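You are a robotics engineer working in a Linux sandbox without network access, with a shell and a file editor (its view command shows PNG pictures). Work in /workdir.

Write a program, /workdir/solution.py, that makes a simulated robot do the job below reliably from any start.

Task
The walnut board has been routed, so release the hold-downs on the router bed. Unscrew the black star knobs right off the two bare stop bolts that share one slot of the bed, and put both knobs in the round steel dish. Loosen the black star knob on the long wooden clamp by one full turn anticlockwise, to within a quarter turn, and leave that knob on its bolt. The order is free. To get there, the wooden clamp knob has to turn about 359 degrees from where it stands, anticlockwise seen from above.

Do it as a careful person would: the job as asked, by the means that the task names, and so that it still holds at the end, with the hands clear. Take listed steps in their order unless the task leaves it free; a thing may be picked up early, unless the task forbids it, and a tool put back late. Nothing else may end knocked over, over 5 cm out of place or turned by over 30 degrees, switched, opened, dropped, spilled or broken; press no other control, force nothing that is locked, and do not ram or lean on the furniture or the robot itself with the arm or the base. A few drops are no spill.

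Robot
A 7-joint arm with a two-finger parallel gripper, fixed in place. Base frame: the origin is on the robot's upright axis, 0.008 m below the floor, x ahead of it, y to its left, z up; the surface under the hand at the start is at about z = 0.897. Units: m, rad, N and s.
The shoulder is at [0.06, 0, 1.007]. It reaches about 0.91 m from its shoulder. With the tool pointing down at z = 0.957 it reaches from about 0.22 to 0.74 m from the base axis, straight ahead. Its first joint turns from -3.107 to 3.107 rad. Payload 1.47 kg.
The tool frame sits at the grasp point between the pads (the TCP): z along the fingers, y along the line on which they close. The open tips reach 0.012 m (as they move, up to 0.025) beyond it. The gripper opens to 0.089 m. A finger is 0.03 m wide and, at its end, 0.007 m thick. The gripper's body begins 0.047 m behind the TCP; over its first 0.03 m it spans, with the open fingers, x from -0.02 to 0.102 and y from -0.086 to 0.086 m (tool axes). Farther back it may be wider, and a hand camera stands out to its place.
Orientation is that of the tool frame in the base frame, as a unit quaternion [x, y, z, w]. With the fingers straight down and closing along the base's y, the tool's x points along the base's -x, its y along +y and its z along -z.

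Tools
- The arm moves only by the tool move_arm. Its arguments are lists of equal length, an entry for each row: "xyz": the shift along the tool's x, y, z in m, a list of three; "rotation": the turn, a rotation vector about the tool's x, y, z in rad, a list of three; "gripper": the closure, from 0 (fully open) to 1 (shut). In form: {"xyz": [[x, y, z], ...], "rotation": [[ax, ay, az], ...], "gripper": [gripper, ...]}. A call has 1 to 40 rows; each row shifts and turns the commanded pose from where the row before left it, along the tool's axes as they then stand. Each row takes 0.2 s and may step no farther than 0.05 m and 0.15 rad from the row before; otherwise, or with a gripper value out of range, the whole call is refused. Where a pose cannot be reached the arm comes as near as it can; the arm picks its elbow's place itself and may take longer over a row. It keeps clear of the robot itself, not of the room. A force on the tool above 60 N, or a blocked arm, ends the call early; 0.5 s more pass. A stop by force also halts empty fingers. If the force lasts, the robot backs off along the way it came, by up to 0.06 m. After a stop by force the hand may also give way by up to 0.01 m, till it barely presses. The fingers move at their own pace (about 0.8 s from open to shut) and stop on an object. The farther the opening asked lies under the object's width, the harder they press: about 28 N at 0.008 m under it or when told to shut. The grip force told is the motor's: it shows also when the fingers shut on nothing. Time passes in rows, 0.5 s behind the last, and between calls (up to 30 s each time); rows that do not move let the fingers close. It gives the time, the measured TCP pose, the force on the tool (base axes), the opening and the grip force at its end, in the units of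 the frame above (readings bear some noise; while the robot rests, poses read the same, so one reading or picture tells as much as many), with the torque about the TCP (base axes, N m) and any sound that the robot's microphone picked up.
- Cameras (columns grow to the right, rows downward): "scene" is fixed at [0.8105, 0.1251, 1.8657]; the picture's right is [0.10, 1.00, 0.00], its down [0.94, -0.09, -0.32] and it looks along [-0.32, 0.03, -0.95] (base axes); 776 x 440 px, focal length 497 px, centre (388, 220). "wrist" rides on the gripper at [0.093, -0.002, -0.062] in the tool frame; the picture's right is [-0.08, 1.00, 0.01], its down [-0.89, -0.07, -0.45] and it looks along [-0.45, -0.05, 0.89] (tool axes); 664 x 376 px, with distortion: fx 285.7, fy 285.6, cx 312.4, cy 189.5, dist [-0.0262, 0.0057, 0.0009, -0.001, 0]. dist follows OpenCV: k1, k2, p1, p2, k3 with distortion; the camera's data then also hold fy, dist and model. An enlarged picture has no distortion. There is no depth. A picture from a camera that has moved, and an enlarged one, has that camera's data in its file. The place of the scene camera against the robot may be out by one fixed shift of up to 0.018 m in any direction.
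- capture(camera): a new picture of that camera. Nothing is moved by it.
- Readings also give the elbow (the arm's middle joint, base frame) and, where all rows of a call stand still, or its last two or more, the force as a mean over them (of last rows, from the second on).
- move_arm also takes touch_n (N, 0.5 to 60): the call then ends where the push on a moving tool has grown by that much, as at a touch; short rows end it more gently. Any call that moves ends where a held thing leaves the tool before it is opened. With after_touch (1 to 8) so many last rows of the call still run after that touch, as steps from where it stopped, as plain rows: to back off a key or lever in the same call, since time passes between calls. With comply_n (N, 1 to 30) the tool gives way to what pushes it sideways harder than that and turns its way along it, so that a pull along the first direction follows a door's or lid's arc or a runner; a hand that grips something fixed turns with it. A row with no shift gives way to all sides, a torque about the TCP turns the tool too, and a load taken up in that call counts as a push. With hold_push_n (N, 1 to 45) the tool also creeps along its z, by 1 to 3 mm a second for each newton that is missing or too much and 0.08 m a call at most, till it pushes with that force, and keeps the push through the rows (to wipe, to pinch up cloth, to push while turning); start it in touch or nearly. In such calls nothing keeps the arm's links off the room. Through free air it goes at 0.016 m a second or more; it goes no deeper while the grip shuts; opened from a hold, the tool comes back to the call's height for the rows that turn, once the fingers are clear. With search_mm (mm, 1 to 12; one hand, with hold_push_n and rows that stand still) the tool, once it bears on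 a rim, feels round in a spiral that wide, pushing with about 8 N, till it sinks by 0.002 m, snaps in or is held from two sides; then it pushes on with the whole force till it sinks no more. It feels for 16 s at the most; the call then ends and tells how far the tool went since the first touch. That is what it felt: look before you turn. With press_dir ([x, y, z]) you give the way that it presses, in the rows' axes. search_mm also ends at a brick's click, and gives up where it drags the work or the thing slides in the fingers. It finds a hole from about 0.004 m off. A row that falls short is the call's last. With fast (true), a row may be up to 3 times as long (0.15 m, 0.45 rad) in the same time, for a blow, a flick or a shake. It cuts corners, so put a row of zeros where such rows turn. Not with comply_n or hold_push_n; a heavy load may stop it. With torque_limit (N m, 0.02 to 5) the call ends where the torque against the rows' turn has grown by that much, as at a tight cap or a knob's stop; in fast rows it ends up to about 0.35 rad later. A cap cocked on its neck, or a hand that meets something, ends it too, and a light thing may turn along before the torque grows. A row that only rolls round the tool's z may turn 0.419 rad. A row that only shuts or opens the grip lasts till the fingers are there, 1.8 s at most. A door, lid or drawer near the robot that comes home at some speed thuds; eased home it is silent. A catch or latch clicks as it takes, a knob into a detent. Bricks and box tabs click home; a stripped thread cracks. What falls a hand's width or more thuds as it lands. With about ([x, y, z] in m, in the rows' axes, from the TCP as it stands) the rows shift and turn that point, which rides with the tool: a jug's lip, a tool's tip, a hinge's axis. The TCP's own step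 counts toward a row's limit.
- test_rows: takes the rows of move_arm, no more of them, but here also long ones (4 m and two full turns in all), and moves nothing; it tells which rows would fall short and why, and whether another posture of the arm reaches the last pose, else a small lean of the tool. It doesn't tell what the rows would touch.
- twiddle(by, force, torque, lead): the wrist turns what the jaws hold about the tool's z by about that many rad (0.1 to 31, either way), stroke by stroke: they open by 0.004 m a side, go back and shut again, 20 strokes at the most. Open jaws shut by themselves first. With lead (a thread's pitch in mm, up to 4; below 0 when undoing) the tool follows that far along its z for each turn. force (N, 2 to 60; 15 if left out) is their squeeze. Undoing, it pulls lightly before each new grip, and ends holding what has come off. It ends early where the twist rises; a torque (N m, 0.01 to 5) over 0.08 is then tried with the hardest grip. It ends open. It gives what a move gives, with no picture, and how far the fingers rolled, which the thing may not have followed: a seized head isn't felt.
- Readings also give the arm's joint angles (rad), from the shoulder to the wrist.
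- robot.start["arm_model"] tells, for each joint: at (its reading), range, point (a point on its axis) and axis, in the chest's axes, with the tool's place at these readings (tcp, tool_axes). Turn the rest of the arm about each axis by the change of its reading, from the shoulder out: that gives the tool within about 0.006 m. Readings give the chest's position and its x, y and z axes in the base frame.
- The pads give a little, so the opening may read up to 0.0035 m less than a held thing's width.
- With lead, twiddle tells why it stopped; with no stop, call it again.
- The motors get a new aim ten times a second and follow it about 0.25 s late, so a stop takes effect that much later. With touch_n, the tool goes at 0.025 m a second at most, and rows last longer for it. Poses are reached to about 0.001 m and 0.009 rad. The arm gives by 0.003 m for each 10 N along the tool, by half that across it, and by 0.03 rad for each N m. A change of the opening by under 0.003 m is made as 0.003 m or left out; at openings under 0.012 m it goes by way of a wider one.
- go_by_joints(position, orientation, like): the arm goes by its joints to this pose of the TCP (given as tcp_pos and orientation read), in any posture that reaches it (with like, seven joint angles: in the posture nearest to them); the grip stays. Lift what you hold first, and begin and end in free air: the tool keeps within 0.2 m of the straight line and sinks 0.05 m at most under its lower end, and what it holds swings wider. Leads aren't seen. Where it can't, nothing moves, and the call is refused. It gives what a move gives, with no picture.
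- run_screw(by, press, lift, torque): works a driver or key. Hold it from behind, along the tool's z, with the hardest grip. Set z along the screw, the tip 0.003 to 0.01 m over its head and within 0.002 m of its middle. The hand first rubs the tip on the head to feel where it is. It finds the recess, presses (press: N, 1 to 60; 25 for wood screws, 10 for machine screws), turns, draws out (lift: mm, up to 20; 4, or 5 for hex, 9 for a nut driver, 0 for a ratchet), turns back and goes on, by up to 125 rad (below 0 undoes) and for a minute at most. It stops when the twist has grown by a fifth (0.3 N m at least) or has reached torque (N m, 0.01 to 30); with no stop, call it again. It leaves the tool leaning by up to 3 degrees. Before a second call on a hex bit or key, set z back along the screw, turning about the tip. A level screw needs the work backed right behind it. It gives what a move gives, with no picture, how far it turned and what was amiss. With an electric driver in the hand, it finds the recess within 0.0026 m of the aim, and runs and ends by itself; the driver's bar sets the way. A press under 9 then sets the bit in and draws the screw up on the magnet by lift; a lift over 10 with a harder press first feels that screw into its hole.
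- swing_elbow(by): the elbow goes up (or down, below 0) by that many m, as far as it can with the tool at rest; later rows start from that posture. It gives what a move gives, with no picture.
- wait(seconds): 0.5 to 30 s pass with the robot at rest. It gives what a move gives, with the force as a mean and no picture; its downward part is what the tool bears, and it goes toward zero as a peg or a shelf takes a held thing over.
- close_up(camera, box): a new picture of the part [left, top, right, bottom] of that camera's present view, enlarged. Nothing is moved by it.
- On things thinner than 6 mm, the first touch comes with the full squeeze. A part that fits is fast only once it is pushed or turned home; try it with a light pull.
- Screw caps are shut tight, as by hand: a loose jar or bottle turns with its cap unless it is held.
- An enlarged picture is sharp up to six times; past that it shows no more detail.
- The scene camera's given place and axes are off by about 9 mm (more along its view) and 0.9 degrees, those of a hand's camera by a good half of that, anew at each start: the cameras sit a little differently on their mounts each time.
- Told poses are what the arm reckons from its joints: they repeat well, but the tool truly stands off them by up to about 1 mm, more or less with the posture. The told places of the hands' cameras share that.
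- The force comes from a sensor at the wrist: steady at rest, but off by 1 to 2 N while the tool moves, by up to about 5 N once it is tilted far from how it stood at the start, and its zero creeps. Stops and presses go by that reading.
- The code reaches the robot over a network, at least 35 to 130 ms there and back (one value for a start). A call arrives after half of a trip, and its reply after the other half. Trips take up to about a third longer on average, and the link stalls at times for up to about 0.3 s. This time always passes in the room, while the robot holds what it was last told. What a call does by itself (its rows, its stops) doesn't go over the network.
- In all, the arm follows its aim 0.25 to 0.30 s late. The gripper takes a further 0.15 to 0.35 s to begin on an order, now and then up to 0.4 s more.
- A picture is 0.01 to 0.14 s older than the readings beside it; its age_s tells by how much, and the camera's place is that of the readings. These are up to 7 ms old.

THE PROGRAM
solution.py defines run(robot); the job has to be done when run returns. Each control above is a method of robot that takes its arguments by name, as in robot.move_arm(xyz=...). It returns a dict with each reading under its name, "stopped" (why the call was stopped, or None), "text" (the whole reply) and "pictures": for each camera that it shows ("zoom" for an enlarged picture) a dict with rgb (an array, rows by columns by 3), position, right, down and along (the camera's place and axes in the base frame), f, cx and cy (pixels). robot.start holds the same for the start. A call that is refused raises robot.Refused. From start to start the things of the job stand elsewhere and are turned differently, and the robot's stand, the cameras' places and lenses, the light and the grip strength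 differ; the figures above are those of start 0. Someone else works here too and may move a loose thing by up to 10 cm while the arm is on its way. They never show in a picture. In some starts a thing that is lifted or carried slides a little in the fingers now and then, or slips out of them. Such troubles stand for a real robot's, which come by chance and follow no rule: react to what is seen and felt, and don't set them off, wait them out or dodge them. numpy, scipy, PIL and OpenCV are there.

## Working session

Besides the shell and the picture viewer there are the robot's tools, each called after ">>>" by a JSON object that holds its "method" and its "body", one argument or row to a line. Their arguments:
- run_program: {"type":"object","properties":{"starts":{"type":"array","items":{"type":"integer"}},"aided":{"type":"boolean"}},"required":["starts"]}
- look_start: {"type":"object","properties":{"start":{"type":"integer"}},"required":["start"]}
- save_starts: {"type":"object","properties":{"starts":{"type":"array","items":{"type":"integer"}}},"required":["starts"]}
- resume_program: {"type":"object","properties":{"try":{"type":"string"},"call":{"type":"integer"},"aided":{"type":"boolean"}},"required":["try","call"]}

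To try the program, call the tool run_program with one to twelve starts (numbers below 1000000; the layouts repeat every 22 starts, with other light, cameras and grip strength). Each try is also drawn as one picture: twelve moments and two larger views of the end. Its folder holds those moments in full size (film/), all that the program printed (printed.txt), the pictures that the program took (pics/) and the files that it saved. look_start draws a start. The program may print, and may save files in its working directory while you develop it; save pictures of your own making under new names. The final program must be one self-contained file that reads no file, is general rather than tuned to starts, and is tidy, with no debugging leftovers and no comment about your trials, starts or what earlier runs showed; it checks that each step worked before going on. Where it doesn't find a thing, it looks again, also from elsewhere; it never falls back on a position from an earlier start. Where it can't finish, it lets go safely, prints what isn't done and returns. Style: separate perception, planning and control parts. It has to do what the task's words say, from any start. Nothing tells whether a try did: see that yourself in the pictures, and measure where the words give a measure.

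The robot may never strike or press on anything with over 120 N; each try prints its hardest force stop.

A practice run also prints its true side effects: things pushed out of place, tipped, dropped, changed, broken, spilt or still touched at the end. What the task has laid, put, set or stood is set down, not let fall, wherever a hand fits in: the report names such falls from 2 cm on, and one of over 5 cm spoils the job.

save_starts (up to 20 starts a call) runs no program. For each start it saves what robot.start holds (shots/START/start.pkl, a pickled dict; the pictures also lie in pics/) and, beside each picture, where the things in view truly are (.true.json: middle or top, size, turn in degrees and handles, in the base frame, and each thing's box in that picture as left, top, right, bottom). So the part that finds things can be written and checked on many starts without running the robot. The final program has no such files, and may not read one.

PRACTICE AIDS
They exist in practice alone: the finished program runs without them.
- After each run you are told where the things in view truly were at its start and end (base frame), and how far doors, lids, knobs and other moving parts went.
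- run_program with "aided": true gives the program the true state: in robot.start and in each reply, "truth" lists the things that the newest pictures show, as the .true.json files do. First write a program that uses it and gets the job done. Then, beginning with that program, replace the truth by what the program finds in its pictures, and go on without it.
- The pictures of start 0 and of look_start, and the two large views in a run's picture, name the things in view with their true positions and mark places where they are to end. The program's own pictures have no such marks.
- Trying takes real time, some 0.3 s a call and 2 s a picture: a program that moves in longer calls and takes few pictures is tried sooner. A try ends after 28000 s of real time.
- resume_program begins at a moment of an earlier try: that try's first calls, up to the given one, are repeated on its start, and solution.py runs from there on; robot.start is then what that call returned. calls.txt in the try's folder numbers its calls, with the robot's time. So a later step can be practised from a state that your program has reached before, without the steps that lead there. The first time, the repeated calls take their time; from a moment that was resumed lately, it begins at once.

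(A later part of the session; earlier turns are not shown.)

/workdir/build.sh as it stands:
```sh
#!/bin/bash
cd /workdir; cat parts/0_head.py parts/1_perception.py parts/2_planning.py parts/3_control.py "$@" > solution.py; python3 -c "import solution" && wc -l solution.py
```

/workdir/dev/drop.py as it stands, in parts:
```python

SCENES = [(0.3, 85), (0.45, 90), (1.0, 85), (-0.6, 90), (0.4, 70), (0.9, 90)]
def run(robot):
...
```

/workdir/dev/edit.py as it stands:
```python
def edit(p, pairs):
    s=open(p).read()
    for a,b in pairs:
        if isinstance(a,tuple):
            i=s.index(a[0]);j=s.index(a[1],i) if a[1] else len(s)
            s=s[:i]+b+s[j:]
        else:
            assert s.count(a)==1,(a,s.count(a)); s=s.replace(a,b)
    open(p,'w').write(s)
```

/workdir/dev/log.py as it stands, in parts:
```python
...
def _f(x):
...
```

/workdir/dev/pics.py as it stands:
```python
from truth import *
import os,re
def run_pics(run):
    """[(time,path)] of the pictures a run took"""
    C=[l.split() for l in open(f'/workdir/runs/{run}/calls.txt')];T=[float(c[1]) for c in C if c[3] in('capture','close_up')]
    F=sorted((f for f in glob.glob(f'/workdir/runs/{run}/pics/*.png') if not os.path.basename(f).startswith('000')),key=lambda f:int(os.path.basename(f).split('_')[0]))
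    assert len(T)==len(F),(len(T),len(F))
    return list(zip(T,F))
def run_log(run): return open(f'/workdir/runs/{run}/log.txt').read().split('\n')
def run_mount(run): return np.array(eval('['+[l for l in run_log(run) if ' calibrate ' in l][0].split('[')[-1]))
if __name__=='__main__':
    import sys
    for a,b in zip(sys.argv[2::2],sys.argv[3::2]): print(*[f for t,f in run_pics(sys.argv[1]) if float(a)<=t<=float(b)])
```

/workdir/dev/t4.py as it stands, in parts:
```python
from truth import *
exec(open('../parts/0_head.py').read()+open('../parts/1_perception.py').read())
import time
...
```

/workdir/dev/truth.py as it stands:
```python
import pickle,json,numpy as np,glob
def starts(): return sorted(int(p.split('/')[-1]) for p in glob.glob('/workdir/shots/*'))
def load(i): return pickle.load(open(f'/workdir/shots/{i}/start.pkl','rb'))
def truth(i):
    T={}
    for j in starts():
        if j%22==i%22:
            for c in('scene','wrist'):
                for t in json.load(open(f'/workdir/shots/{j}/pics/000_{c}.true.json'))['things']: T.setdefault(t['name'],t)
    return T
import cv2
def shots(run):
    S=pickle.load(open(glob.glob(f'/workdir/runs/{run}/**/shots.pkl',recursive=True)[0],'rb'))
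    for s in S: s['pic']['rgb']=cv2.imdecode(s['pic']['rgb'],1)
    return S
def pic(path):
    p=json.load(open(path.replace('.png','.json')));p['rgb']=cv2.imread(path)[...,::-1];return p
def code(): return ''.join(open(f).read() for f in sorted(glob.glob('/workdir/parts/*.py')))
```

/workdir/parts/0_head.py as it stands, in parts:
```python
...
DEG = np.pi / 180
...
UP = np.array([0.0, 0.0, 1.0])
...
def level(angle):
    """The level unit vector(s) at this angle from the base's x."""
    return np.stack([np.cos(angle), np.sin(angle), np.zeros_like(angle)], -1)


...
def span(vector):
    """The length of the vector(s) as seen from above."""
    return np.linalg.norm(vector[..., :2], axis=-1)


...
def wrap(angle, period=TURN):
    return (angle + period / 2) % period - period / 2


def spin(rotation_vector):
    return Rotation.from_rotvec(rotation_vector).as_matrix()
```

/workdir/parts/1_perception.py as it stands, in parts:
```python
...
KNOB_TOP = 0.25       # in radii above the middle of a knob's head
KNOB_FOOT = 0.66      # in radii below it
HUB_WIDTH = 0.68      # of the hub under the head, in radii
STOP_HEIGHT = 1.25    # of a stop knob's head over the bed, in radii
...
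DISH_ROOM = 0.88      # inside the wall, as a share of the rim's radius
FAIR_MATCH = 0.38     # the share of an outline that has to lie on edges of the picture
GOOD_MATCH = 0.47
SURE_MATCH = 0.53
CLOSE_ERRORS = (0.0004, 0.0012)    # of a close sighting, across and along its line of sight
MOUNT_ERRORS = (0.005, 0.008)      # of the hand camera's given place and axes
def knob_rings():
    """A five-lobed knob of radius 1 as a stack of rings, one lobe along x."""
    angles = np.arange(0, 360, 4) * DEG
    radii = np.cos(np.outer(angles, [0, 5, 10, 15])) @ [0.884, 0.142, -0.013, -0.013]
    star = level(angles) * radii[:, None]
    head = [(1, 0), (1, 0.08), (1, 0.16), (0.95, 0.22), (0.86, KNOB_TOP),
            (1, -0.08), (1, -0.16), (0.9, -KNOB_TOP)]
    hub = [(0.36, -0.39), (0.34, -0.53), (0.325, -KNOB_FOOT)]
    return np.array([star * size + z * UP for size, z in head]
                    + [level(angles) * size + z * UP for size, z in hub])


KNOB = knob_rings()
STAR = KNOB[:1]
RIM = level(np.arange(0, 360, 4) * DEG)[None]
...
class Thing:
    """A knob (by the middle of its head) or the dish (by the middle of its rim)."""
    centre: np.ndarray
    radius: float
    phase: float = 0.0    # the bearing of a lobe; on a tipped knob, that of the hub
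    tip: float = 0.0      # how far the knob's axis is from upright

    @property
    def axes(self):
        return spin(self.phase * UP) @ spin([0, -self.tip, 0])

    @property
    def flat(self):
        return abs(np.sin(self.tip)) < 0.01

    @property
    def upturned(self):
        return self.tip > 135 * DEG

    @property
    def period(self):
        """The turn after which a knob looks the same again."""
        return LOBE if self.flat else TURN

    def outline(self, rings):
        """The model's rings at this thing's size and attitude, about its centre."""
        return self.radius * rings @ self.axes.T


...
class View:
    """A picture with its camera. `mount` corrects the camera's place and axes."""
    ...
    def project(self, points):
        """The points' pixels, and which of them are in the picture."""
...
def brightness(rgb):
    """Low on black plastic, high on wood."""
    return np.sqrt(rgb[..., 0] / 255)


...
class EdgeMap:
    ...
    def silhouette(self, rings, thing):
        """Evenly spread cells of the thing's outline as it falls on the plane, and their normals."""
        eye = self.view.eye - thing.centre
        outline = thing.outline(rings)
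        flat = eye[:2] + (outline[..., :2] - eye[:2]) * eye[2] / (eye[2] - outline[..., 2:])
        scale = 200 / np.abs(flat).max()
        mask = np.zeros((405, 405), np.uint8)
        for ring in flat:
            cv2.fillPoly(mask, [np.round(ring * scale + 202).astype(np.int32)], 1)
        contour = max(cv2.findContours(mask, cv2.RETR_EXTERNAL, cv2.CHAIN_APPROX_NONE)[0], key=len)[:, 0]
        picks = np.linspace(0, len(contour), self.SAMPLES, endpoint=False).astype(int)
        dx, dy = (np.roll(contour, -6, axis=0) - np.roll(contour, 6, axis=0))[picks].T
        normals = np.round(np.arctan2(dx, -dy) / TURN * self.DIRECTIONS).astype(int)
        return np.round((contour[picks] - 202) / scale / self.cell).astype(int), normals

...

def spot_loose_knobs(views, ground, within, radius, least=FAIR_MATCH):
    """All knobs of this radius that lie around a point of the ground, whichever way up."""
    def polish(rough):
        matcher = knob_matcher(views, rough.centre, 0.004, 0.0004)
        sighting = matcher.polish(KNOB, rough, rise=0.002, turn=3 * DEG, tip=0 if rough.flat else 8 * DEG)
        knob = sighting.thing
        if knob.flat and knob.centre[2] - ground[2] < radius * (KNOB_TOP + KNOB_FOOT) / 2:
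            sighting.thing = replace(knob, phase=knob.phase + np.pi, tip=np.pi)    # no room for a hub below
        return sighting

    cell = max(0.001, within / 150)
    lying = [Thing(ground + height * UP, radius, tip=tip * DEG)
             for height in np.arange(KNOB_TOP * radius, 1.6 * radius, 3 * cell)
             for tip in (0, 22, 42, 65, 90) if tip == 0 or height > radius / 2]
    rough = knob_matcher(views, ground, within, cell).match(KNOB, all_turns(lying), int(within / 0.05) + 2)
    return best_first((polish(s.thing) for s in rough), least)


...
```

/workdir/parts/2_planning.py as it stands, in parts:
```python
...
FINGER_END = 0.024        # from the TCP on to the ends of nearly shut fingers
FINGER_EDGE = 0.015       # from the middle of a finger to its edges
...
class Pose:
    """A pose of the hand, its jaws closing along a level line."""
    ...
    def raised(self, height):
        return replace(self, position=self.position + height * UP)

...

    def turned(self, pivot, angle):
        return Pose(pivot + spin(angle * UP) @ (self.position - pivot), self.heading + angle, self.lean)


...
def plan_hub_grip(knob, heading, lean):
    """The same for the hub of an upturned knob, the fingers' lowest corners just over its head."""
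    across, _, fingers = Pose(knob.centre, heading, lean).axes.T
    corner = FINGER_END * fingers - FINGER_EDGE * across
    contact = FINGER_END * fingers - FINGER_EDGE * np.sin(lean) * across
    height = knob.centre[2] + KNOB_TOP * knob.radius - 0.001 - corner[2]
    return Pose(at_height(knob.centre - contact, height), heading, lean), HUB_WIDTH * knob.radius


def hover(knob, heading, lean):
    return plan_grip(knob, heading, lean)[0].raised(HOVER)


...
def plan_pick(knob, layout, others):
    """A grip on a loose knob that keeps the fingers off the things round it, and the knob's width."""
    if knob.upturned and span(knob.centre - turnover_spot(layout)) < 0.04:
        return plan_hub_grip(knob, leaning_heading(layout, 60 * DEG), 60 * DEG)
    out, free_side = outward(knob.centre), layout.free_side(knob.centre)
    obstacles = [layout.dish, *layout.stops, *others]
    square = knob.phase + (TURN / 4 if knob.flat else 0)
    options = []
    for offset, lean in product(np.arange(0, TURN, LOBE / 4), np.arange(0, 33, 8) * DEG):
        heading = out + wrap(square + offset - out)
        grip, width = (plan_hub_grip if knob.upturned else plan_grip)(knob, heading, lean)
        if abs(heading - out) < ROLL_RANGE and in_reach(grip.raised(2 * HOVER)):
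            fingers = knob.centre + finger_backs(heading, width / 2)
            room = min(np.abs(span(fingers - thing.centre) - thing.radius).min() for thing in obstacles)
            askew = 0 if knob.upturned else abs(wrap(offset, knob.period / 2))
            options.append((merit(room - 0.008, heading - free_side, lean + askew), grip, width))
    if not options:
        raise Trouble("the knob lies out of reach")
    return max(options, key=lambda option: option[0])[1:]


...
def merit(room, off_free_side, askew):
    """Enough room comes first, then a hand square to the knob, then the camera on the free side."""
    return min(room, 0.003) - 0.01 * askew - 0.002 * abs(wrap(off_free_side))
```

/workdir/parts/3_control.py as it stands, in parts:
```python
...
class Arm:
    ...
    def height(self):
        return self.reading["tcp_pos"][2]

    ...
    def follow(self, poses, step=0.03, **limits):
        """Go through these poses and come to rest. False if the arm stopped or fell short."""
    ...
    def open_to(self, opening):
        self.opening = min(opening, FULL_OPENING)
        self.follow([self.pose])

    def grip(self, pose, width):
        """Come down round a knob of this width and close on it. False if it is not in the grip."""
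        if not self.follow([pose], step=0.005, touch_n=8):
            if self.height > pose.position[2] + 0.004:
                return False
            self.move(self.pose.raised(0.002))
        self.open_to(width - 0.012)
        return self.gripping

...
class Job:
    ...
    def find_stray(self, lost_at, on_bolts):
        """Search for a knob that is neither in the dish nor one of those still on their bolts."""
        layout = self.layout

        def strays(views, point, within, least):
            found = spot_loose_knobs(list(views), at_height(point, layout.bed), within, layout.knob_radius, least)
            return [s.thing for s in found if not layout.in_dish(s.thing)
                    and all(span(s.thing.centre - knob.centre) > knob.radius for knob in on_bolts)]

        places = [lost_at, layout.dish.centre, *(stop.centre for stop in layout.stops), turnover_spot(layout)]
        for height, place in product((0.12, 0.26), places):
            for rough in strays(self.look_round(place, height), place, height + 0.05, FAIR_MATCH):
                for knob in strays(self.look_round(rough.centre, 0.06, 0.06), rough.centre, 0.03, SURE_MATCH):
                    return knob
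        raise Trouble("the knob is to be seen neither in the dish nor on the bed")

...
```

View /tmp/m.png

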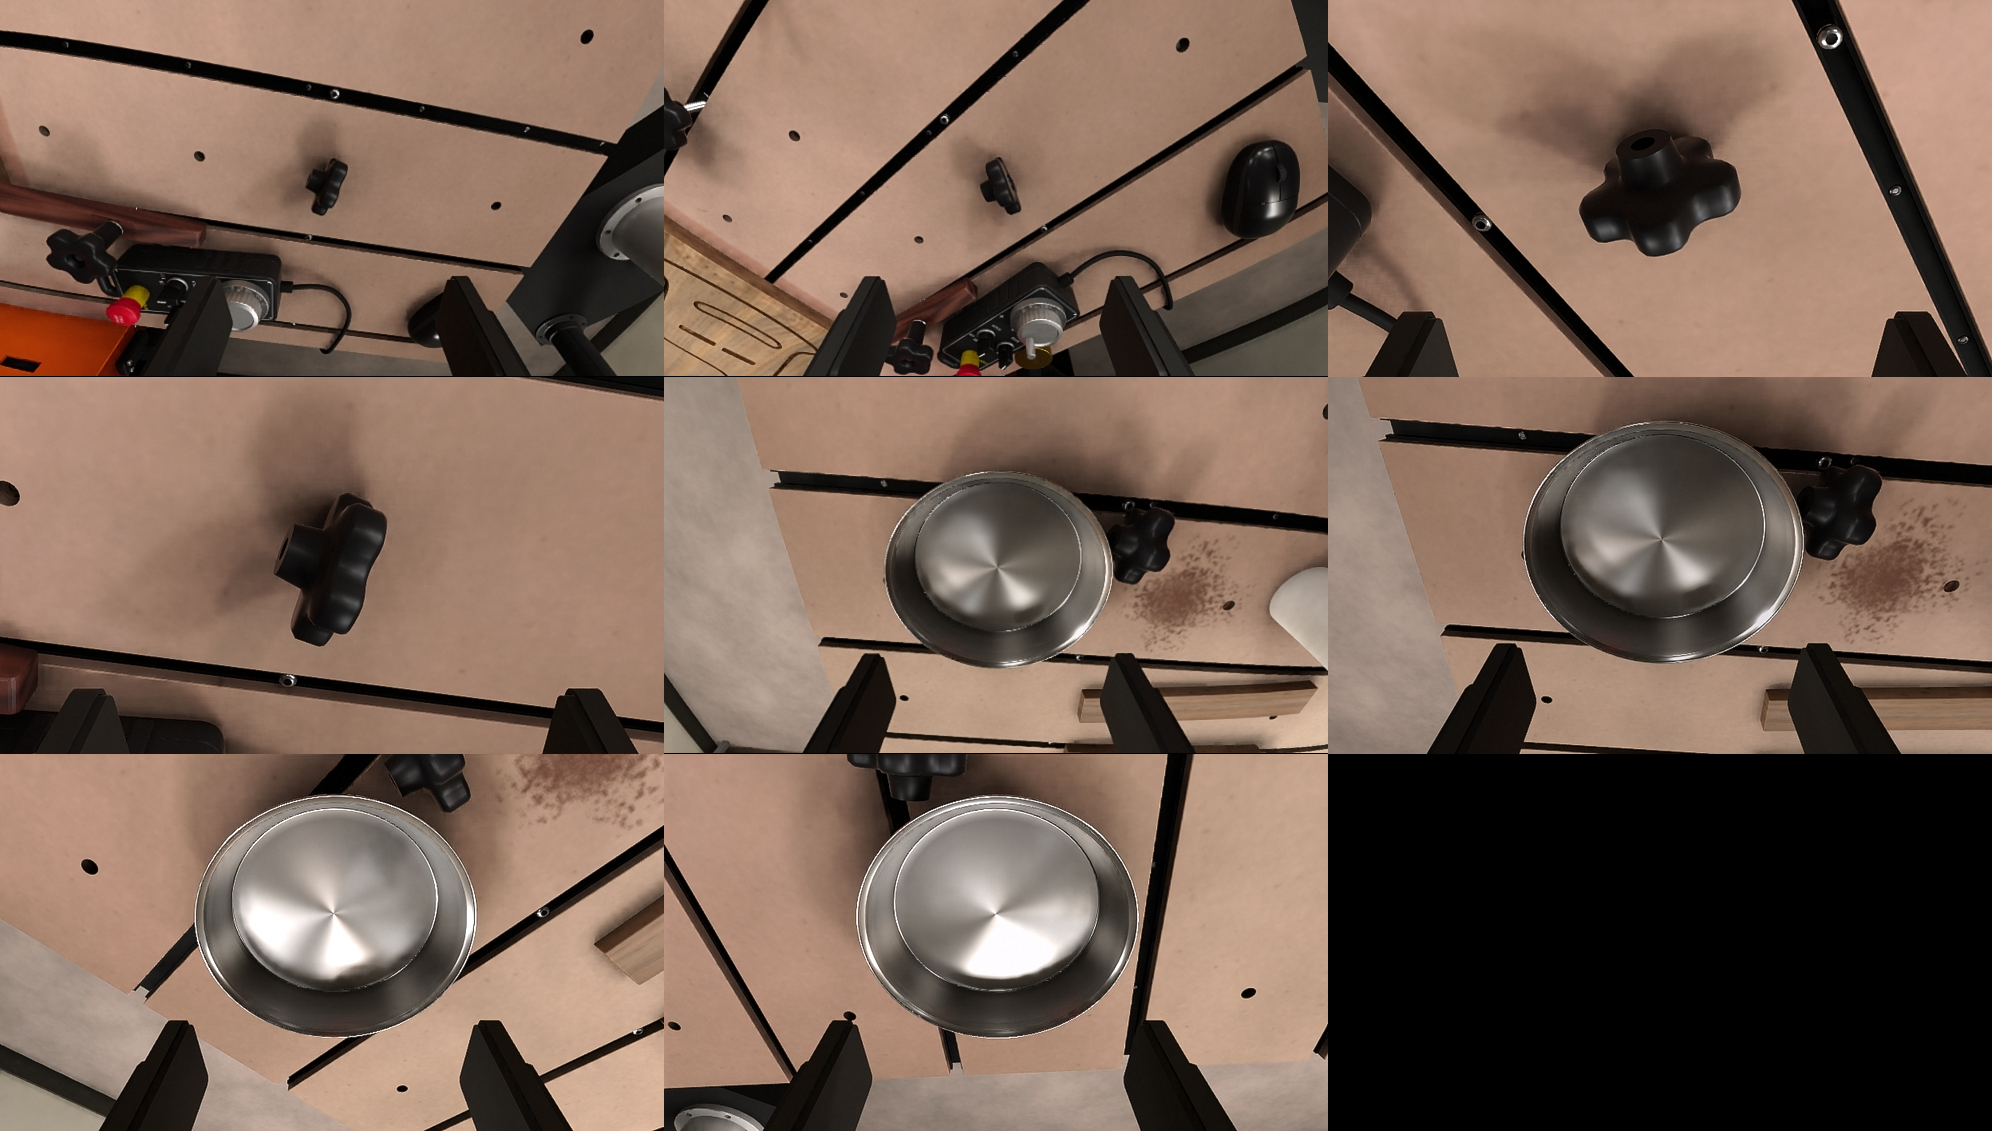

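```bash
cd /workdir/dev; cat > t8.py <<'EOF'
from pics import *
exec(code())
from scipy.optimize import minimize
run='021_start2';M=run_mount(run)
V=[View(pic(f),M) for t,f in run_pics(run) if 975<t<985]
k=Thing(np.array([0.4370,0.2627,0.8493]),0.02545,24*DEG,90*DEG)
ang=np.arange(0,360,4)*DEG;star=STAR[0]
def rings(p):
    top,st,s1,bot,sb,sb1,foot,h0,h1=p
    head=[(1,0),(1,0.08),(1,-0.08),(s1,top-0.09),((s1+st)/2+0.02,top-0.03),(st,top),(sb1,-bot+0.09),((sb1+sb)/2+0.02,-bot+0.03),(sb,-bot)]
    return np.array([star*s+z*UP for s,z in head]+[level(ang)*(h0+t*(h1-h0))-(bot+t*(foot-bot))*UP for t in np.linspace(0,1,8)])
obs=[]
for v in V:
    b=brightness(v.rgb);px=v.project(k.centre)[0].astype(int);x0,y0=px-100
    obs.append((np.clip((0.46-b[y0:y0+200,x0:x0+200])/0.08,0,1),x0,y0))
def masks(x):
    t=Thing(k.centre+x[:3]*0.01,k.radius,k.phase+x[3]*.3,k.tip+x[4]*.3);P=t.centre+t.outline(rings(x[6:])@spin(x[5]*.3*UP).T);out=[]
    for v,(o,x0,y0) in zip(V,obs):
        m=np.zeros((800,800),np.uint8)
        for r in v.project(P)[0]: cv2.fillPoly(m,[np.round(((r-[x0,y0]+.5)*4-.5)*16).astype(np.int32)],255,shift=4)
        out.append(cv2.resize(m,(200,200),interpolation=cv2.INTER_AREA)/255)
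    return out
x=np.r_[np.zeros(6),0.25,0.86,1,0.25,0.9,1,0.66,0.38,0.325]
f=lambda x:sum(((m-o[0])**2).sum() for m,o in zip(masks(x),obs))+1e5*(x[6]-0.25)**2+1e5*(max(x[8],x[11],1)-1)**2
print(f(x));x0=x.copy()
for s in (0.2,0.1,0.05,0.05,0.02,0.02,0.01,0.005):
    for _ in range(4):
        for i in range(len(x)):
            x=min([x+d*s*np.eye(len(x))[i]*(1 if i<6 else .4) for d in(0,1,-1)],key=f)
print(f(x),x.round(3))
ims=[]
for xx in (x0,x):
    row=[]
    for v,m,(o,a,b) in zip(V,masks(xx),obs):
        im=(255*(v.rgb[b:b+200,a:a+200,::-1]/255)**.6).astype(np.uint8).copy();cv2.drawContours(im,cv2.findContours((m>.5).astype(np.uint8),0,1)[0],-1,(0,255,0));row.append(im)
    ims.append(np.hstack(row))
cv2.imwrite('/tmp/m.png',cv2.resize(np.vstack(ims),None,fx=1.5,fy=1.5))
EOF
python3 t8.py
```

```text
6911.190072585577
5808.814509378191 [ 0.    -0.03   0.02   0.02   0.05   0.     0.242  0.776  0.994  0.17
  0.988  0.974  0.676  0.432  0.341]
```

View /tmp/m.png

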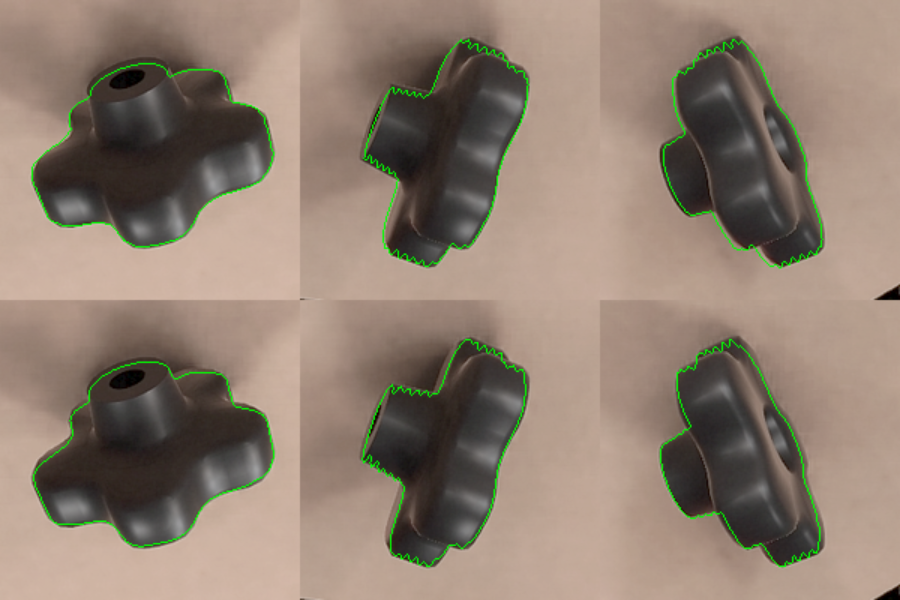

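```bash
cd /workdir/dev; python3 - <<'EOF'
exec(open('edit.py').read())
edit('t8.py',[("        out.append(cv2.resize","        cv2.polylines(m,np.round(((v.project(P)[0].transpose(1,0,2)-[x0,y0]+.5)*4-.5)*16).astype(np.int32).copy(),False,255,shift=4);cv2.drawContours(m,cv2.findContours(m,0,1)[0],-1,255,-1)\n        out.append(cv2.resize"),("(0.46-b[y0:y0+200,x0:x0+200])/0.08","(0.47-b[y0:y0+200,x0:x0+200])/0.06")])
edit('../parts/1_perception.py',[
('''        for ring in flat:
            cv2.fillPoly(mask, [np.round(ring * scale + 202).astype(np.int32)], 1)
''','''        mesh = np.round(flat * scale + 202).astype(np.int32)
        for ring in mesh:
            cv2.fillPoly(mask, [ring], 1)
        cv2.polylines(mask, mesh.swapaxes(0, 1).copy(), False, 1)
'''),
('KNOB_FOOT = 0.66','KNOB_FOOT = 0.70'),('HUB_WIDTH = 0.68','HUB_WIDTH = 0.72'),
('hub = [(0.36, -0.39), (0.34, -0.53), (0.325, -KNOB_FOOT)]','hub = [(0.42, -KNOB_TOP), (0.34, -KNOB_FOOT)]'),
('''[(1, 0), (1, 0.08), (1, 0.16), (0.95, 0.22), (0.86, KNOB_TOP),
            (1, -0.08), (1, -0.16), (0.9, -KNOB_TOP)]''','[(0.86, KNOB_TOP), (0.95, 0.22), (1, 0.16), (1, 0), (1, -0.16), (0.9, -KNOB_TOP)]'),
('STAR = KNOB[:1]','STAR = KNOB[KNOB[:, 0, 2] == 0]'),
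('cell = max(0.001, within / 150)','cell = max(0.001, within / 100)'),
])
EOF
python3 t8.py; cat > t9.py <<'EOF'
from pics import *
import time,sys
exec(code()+open('log.py').read().split('_L = []')[0])
from multiprocessing import Pool
def job(a):
    run,t0,kind,g,w,R,tr=a;M=run_mount(run)
    V=[View(pic(f),M) for t,f in run_pics(run) if t<t0+0.6 and kind in f][-3:]
    s=time.process_time();S=spot_loose_knobs(V,np.array(g),w,R,0.3)
    return f"{t0} {kind} {time.process_time()-s:.0f}s "+' '.join(_f(x) if span(x.thing.centre[:2]-tr)<0.015 else f'({x.score:.2f})' for x in S)
r='021_start2';b=0.8255;R=0.02545
J=[(r,333,'wrist',[0.6,0.047,b],0.17,R,[0.511,0.039]),(r,352,'zoom',[0.512,0.039,b],0.03,R,[0.511,0.039]),(r,734,'wrist',[0.47,0.265,b],0.17,R,[0.441,0.266]),
(r,984,'zoom',[0.437,0.263,b],0.03,R,[0.441,0.266]),(r,1060,'zoom',[0.46,0.263,b],0.03,R,[0.462,0.263]),(r,1156,'wrist',[0.61,0.013,b],0.17,R,[0.674,-0.031]),(r,1219,'wrist',[0.63,-0.108,b],0.17,R,[0.674,-0.031]),
(r,1283,'wrist',[0.595,0.113,b],0.17,R,[0.674,-0.031]),(r,1478,'wrist',[0.61,0.013,b],0.31,R,[0.674,-0.031]),(r,1556,'wrist',[0.7,0.2,b],0.31,R,[0.699,0.195]),
(r,1098,'zoom',[0.631,-0.108,0.8395],0.058,R,[0.625,-0.081]),(r,1141,'zoom',[0.631,-0.108,0.8395],0.058,R,[0,0])]
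if __name__=='__main__': print(*Pool(4).map(job,J),sep='\n')
EOF
OMP_NUM_THREADS=1 python3 t9.py
```

```text
6141.08442940569
5141.032478736139 [ 0.01  -0.02  -0.     0.02   0.04   0.02   0.246  0.8    1.     0.174
  0.978  0.984  0.676  0.406  0.337]
333 wrist 4s 0.68[0.5121 0.0390 0.8301 R25.4 ph246 tip180]
352 zoom 4s 0.69[0.5126 0.0392 0.8314 R25.4 ph246 tip180]
734 wrist 4s 0.50[0.4373 0.2624 0.8485 R25.4 ph25 tip89]
984 zoom 4s 0.80[0.4370 0.2624 0.8494 R25.4 ph24 tip91]
1060 zoom 4s 0.82[0.4626 0.2620 0.8441 R25.4 ph24]
1156 wrist 5s 0.52[0.6806 -0.0291 0.8485 R25.4 ph208 tip90]
1219 wrist 5s 
1283 wrist 5s (0.61)
1478 wrist 4s (0.31) (0.30)
1556 wrist 4s 0.72[0.6996 0.1968 0.8540 R25.4 ph104 tip7] (0.38) (0.35) (0.34) (0.33) (0.32) (0.32)
1098 zoom 4s 0.74[0.6264 -0.0798 0.8581 R25.4 ph14]
1141 zoom 5s 
```

```bash
cd /workdir; python3 - <<'EOF'
exec(open('dev/edit.py').read())
edit('parts/1_perception.py',[
('KNOB_FOOT = 0.70','KNOB_FOOT = 0.69'),
('SURE_MATCH = 0.53\n',''),
(('        knob = sighting.thing\n        if knob.flat and','\n    cell = max('),'''        return replace(sighting, thing=right_way_up(sighting.thing, ground[2]))
'''),
('def spot_loose_knobs(','''def right_way_up(knob, ground):
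    """From above, the head hides the hub. It points up if there is no room for it below."""
    if knob.tip < 12 * DEG:
        knob = replace(knob, tip=0.0)
    if knob.tip < 45 * DEG and knob.bottom < ground - knob.radius * (KNOB_FOOT - KNOB_TOP) / 2:
        return replace(knob, phase=knob.phase + np.pi, tip=np.pi - knob.tip)
    return knob


def spot_loose_knobs('''),
('''    def outline(self, rings):''','''    @property
    def bottom(self):
        return self.centre[2] + self.outline(KNOB)[..., 2].min()

    def outline(self, rings):'''),
])
edit('parts/2_planning.py',[
('''    def turned(self, pivot''','''    def clearing(self, height):
        """The pose, raised if need be so that the fingers' lowest corners stay just over this height."""
        lowest = self.position[2] - FINGER_END * np.cos(self.lean) - FINGER_EDGE * np.sin(self.lean)
        return self.raised(max(0.0, height + 0.0015 - lowest))

    def turned(self, pivot'''),
(('    corner = FINGER_END * fingers','\n\ndef hover('),'''    position = knob.centre - FINGER_END * fingers + FINGER_EDGE * np.sin(lean) * across
    return Pose(position, heading, lean).clearing(knob.centre[2] + KNOB_TOP * knob.radius), HUB_WIDTH * knob.radius
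'''),
('''(plan_hub_grip if knob.upturned else plan_grip)(knob, heading, lean)
''','''(plan_hub_grip if knob.upturned and lean > 10 * DEG else plan_grip)(knob, heading, lean)
'''),
('''            askew = 0 if knob.upturned else abs(wrap(offset, knob.period / 2))
            options.append((merit(room - 0.008, heading - free_side, lean + askew), grip, width))''',
'''            askew = lean + abs(wrap(offset, knob.period / 2))
            options.append((merit(room - 0.008, heading - free_side, askew), grip.clearing(knob.bottom), width))'''),
])
edit('parts/3_control.py',[
(('        if not self.follow([pose], step=0.005, touch_n=8):','        return self.gripping'),'''        if self.follow([pose], step=0.005, touch_n=8) or self.height < pose.position[2] + 0.004:
            self.open_to(width - 0.012)
'''),
('height + 0.05, FAIR_MATCH)','height + 0.05, FAINT_MATCH)'),('0.03, SURE_MATCH)','0.03, GOOD_MATCH)'),
])
edit('parts/1_perception.py',[('FAIR_MATCH = 0.38     # the share of an outline that has to lie on edges of the picture\n','FAINT_MATCH = 0.34    # the share of an outline that lies on edges of the picture\nFAIR_MATCH = 0.38\n')])
edit('dev/drop.py',[('SCENES = [(0.3, 85), (0.45, 90), (1.0, 85), (-0.6, 90), (0.4, 70), (0.9, 90)]','SCENES = [(0.45, 90), (1.0, 85), (0.3, 85), (0.5, 75), (0.9, 90)]')])
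EOF
cat > dev/short.sh <<'EOF'
#!/bin/bash
/workdir/dev/show.sh "$@" | grep -v -e knob_out -e 'touch' -e 'knobs  $' -e 'TRUTH$' | sed -E 's/ knob d/ D/; s/spot_loose_knobs/L/; s/(\] [0-9.]+\[[^]]*\]).*/\1/; s/ a move failed//; s/ yaw[-0-9.]+ D/ D/; s/ tilt0 yaw/ y/; s/(grip|put_down) (True|False) \[[^]]*\]/\1 \2/;s/ F\[.*ff[0-9.]+//;s/stopped in row//' | cut -c1-150
EOF
chmod +x dev/short.sh; ./build.sh dev/log.py dev/drop.py
```

```text
1224 solution.py
```

>>> {"method": "run_program", "body": {
  "starts": [3],
  "aided": true
}}

```text
start 3: the program ran to its end; ended at 1324 s after 572 calls; force stops 0; side effects: none; picture: runs/022_start3/film.png
truly, at the start (base frame, m): front stop bolt middle [0.597, 0.215, 0.93], slid to -0.484 (shut -0.493, open 1.029); knob dish middle [0.722, 0.026, 0.946], turned 26.0 degrees; rear stop bolt middle [0.706, 0.317, 0.93], slid to -0.6669 (shut -0.824, open 0.698); wooden clamp knob middle [0.503, 0.575, 0.989], turned to -126.5 degrees (shut -180.0, open 1800.0); front stop knob middle [0.596, 0.216, 0.95], turned -47.0 degrees; secondary mouse button middle [0.21, 0.397, 0.945], slid to -0.0 (shut 0.0, open 0.002); scroll wheel middle [0.214, 0.41, 0.945], turned to 0.0 degrees (shut 0.0, open 360.0); primary mouse button middle [0.217, 0.423, 0.945], slid to -0.0 (shut 0.0, open 0.002); jog wheel middle [0.356, 0.532, 0.974], turned to 0.0 degrees (shut 0.0, open 360.0); brush cup middle [0.481, -0.016, 0.975], turned 159.0 degrees; computer mouse middle [0.186, 0.417, 0.94], turned -14.0 degrees; step selector dial middle [0.415, 0.571, 0.974], turned to 0.0 degrees (shut -35.0, open 35.0); jog pendant middle [0.396, 0.576, 0.942], turned -42.0 degrees; axis selector dial middle [0.389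, 0.595, 0.974], turned to -15.0 degrees (shut -45.0, open 45.0); rear stop knob middle [0.707, 0.317, 0.95], turned -47.0 degrees; emergency stop button middle [0.434, 0.618, 0.983], slid to 0.0 (shut 0.0, open 0.005)
truly, at the end (base frame, m): front stop bolt middle [0.597, 0.215, 0.93], slid to -0.4841 (shut -0.493, open 1.029); knob dish middle [0.722, 0.026, 0.946], turned 26.0 degrees; wooden clamp knob middle [0.503, 0.575, 0.989], turned to -126.5 degrees (shut -180.0, open 1800.0); front stop knob middle [0.735, 0.06, 0.951], turned -97.0 degrees; brush cup middle [0.481, -0.016, 0.975], turned 159.0 degrees; glue bottle middle [0.716, -0.214, 1.016], turned 46.0 degrees; seat slat middle [0.967, 0.018, 0.928], turned 42.0 degrees; rear stop knob middle [0.707, 0.317, 0.95], turned -47.0 degrees; eraser middle [0.963, 0.214, 0.927], turned -88.0 degrees; seat slat middle [1.02, -0.033, 0.928], turned 39.0 degrees; seat slat middle [1.025, -0.033, 0.94], turned 42.0 degrees; spiral bit middle [0.992, -0.236, 0.928], turned -69.0 degrees
truly, parts that move: front stop bolt slides from -493 (shut) to 1029 (open) mm: -484 at the start, -485 to -483.4 on the way, -484.1 at the end; rear stop bolt slides from -824 (shut) to 698 (open) mm: -666.9 at the start, -666.9 to -666.9 on the way, -666.9 at the end; wooden clamp knob turns from -180 (shut) to 1800 (open) degrees: -126.5 at the start, -126.5 to -126.5 on the way, -126.5 at the end; secondary mouse button slides from 0 (shut) to 2 (open) mm: -0 at the start, -0 to -0 on the way, -0 at the end; scroll wheel turns from 0 (shut) to 360 (open) degrees: 0 at the start, 0 to 0 on the way, 0 at the end; primary mouse button slides from 0 (shut) to 2 (open) mm: -0 at the start, -0 to -0 on the way, -0 at the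 end; jog wheel turns from 0 (shut) to 360 (open) degrees: 0 at the start, 0 to 0 on the way, 0 at the end; step selector dial turns from -35 (shut) to 35 (open) degrees: 0 at the start, 0 to 0 on the way, 0 at the end
```

```bash
cd /workdir; dev/short.sh 022_start3 300 | sed -E 's/ D \[.*//; s/TRUTH front  /T/' | tr '\n' '|'
```

```text
339 L 0.47[0.5430 0.1165 0.9416 ph180] |356 L 0.76[0.5434 0.1159 0.9433 ph37] |356 T[0.543, 0.116, 0.935] tilt0|368 grip True h91 l0 w0.0533 0.0547|381 put_down True h127 l0|392 L 0.72[0.7023 0.0503 0.9595 ph1] |392 T[0.702, 0.049, 0.951] tilt0|392 === DROP 1.000 85|407 grip True h-53 l8 w0.0533 0.0547|436 L 0.70[0.7222 0.0520 0.9458 ph218 tip180] |436 T[0.721, 0.052, 0.951] tilt180|448 grip True h57 l8 w0.0533 0.0547|465 put_down True h100 l8|496 L 0.79[0.3835 0.3291 0.9283 ph190 tip180] |513 L 0.77[0.3837 0.3291 0.9295 ph191 tip180] |513 T[0.383, 0.328, 0.935] tilt180|530 grip True h100 l60 w0.0203 0.0212|546 put_down True h28 l-30|576 L 0.74[0.3798 0.3331 0.9477 ph20 tip89] |592 L 0.77[0.3804 0.3327 0.9493 ph19 tip91] |592 T[0.386, 0.336, 0.948] tilt90|605 grip True h19 l0 w0.0554 0.0559|619 put_down True h28 l-30|650 L 0.63[0.4147 0.3510 0.9437 ph242 tip33] |666 L 0.55[0.4155 0.3514 0.9463 ph244 tip30] |666 T[0.412, 0.349, 0.938] tilt36|681 grip True h64 l0 w0.0554 0.0573|695 put_down True h100 l30|725 L 0.80[0.3798 0.3265 0.9417 ph67] |741 L 0.82[0.3804 0.3265 0.9438 ph67] |741 T[0.38, 0.327, 0.935] tilt0|753 grip True h-23 l0 w0.0533 0.0547|770 put_down True h127 l0|780 L 0.71[0.7012 0.0510 0.9593 ph2] |780 T[0.703, 0.049, 0.951] tilt0|780 === DROP 0.300 85|794 grip True h128 l0 w0.0533 0.0547|841 L 0.74[0.5851 0.1587 0.9278 ph233 tip180] |857 L 0.77[0.5857 0.1583 0.9293 ph233 tip180] |870 grip True h71 l0 w0.0533 0.0547|886 put_down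 True h28 l0|915 L 0.79[0.3833 0.3284 0.9290 ph190 tip180] |931 L 0.77[0.3829 0.3284 0.9293 ph189 tip180] |946 grip True h100 l60 w0.0203 0.0212|963 put_down True h28 l-30|992 L 0.74[0.3799 0.3326 0.9479 ph20 tip90] |1009 L 0.77[0.3803 0.3322 0.9493 ph20 tip91] |1009 T[0.387, 0.334, 0.948] tilt90|1023 grip True h20 l0 w0.0554 0.0559|1037 put_down True h28 l-30|1066 L 0.81[0.4027 0.3391 0.9425 ph28] |1082 L 0.82[0.4029 0.3391 0.9433 ph28] |1082 T[0.405, 0.338, 0.935] tilt0|1094 grip True h-26 l0 w0.0533 0.0547|1111 put_down True h137 l0|1121 L 0.71[0.6981 0.0473 0.9593 ph48] |1121 T[0.698, 0.048, 0.951] tilt0|1121 === DROP 0.500 75|1135 grip True h138 l0 w0.0533 0.0547|1183 L 0.62[0.7901 0.1056 0.9416 ph61] |1200 L 0.63[0.7901 0.1056 0.9420 ph61] |1200 T[0.789, 0.105, 0.935] tilt0|1212 grip True h43 l24 w0.0533 0.0547|1227 put_down True h77 l24|1229 follow False p[0.6997, 0.0428, 1.0682]  h99 l14   out of reach, approached as far as the arm can: row 7 (row 7: the arm is stretched; short by 0.|1238 L 0.71[0.7280 0.0571 0.9597 ph23] |1238 T[0.728, 0.056, 0.951] tilt0|1238 === DROP 0.900 90|1251 grip True h77 l24 w0.0533 0.0547|1282 L 0.60[0.7184 0.0095 0.9587 ph64] |1282 T[0.72, 0.011, 0.951] tilt0|1294 grip True h46 l8 w0.0533 0.0547|1306 put_down True h67 l16|1318 L 0.67[0.7348 0.0587 0.9587 ph13] |1318 T[0.735, 0.06, 0.951] tilt0|
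```

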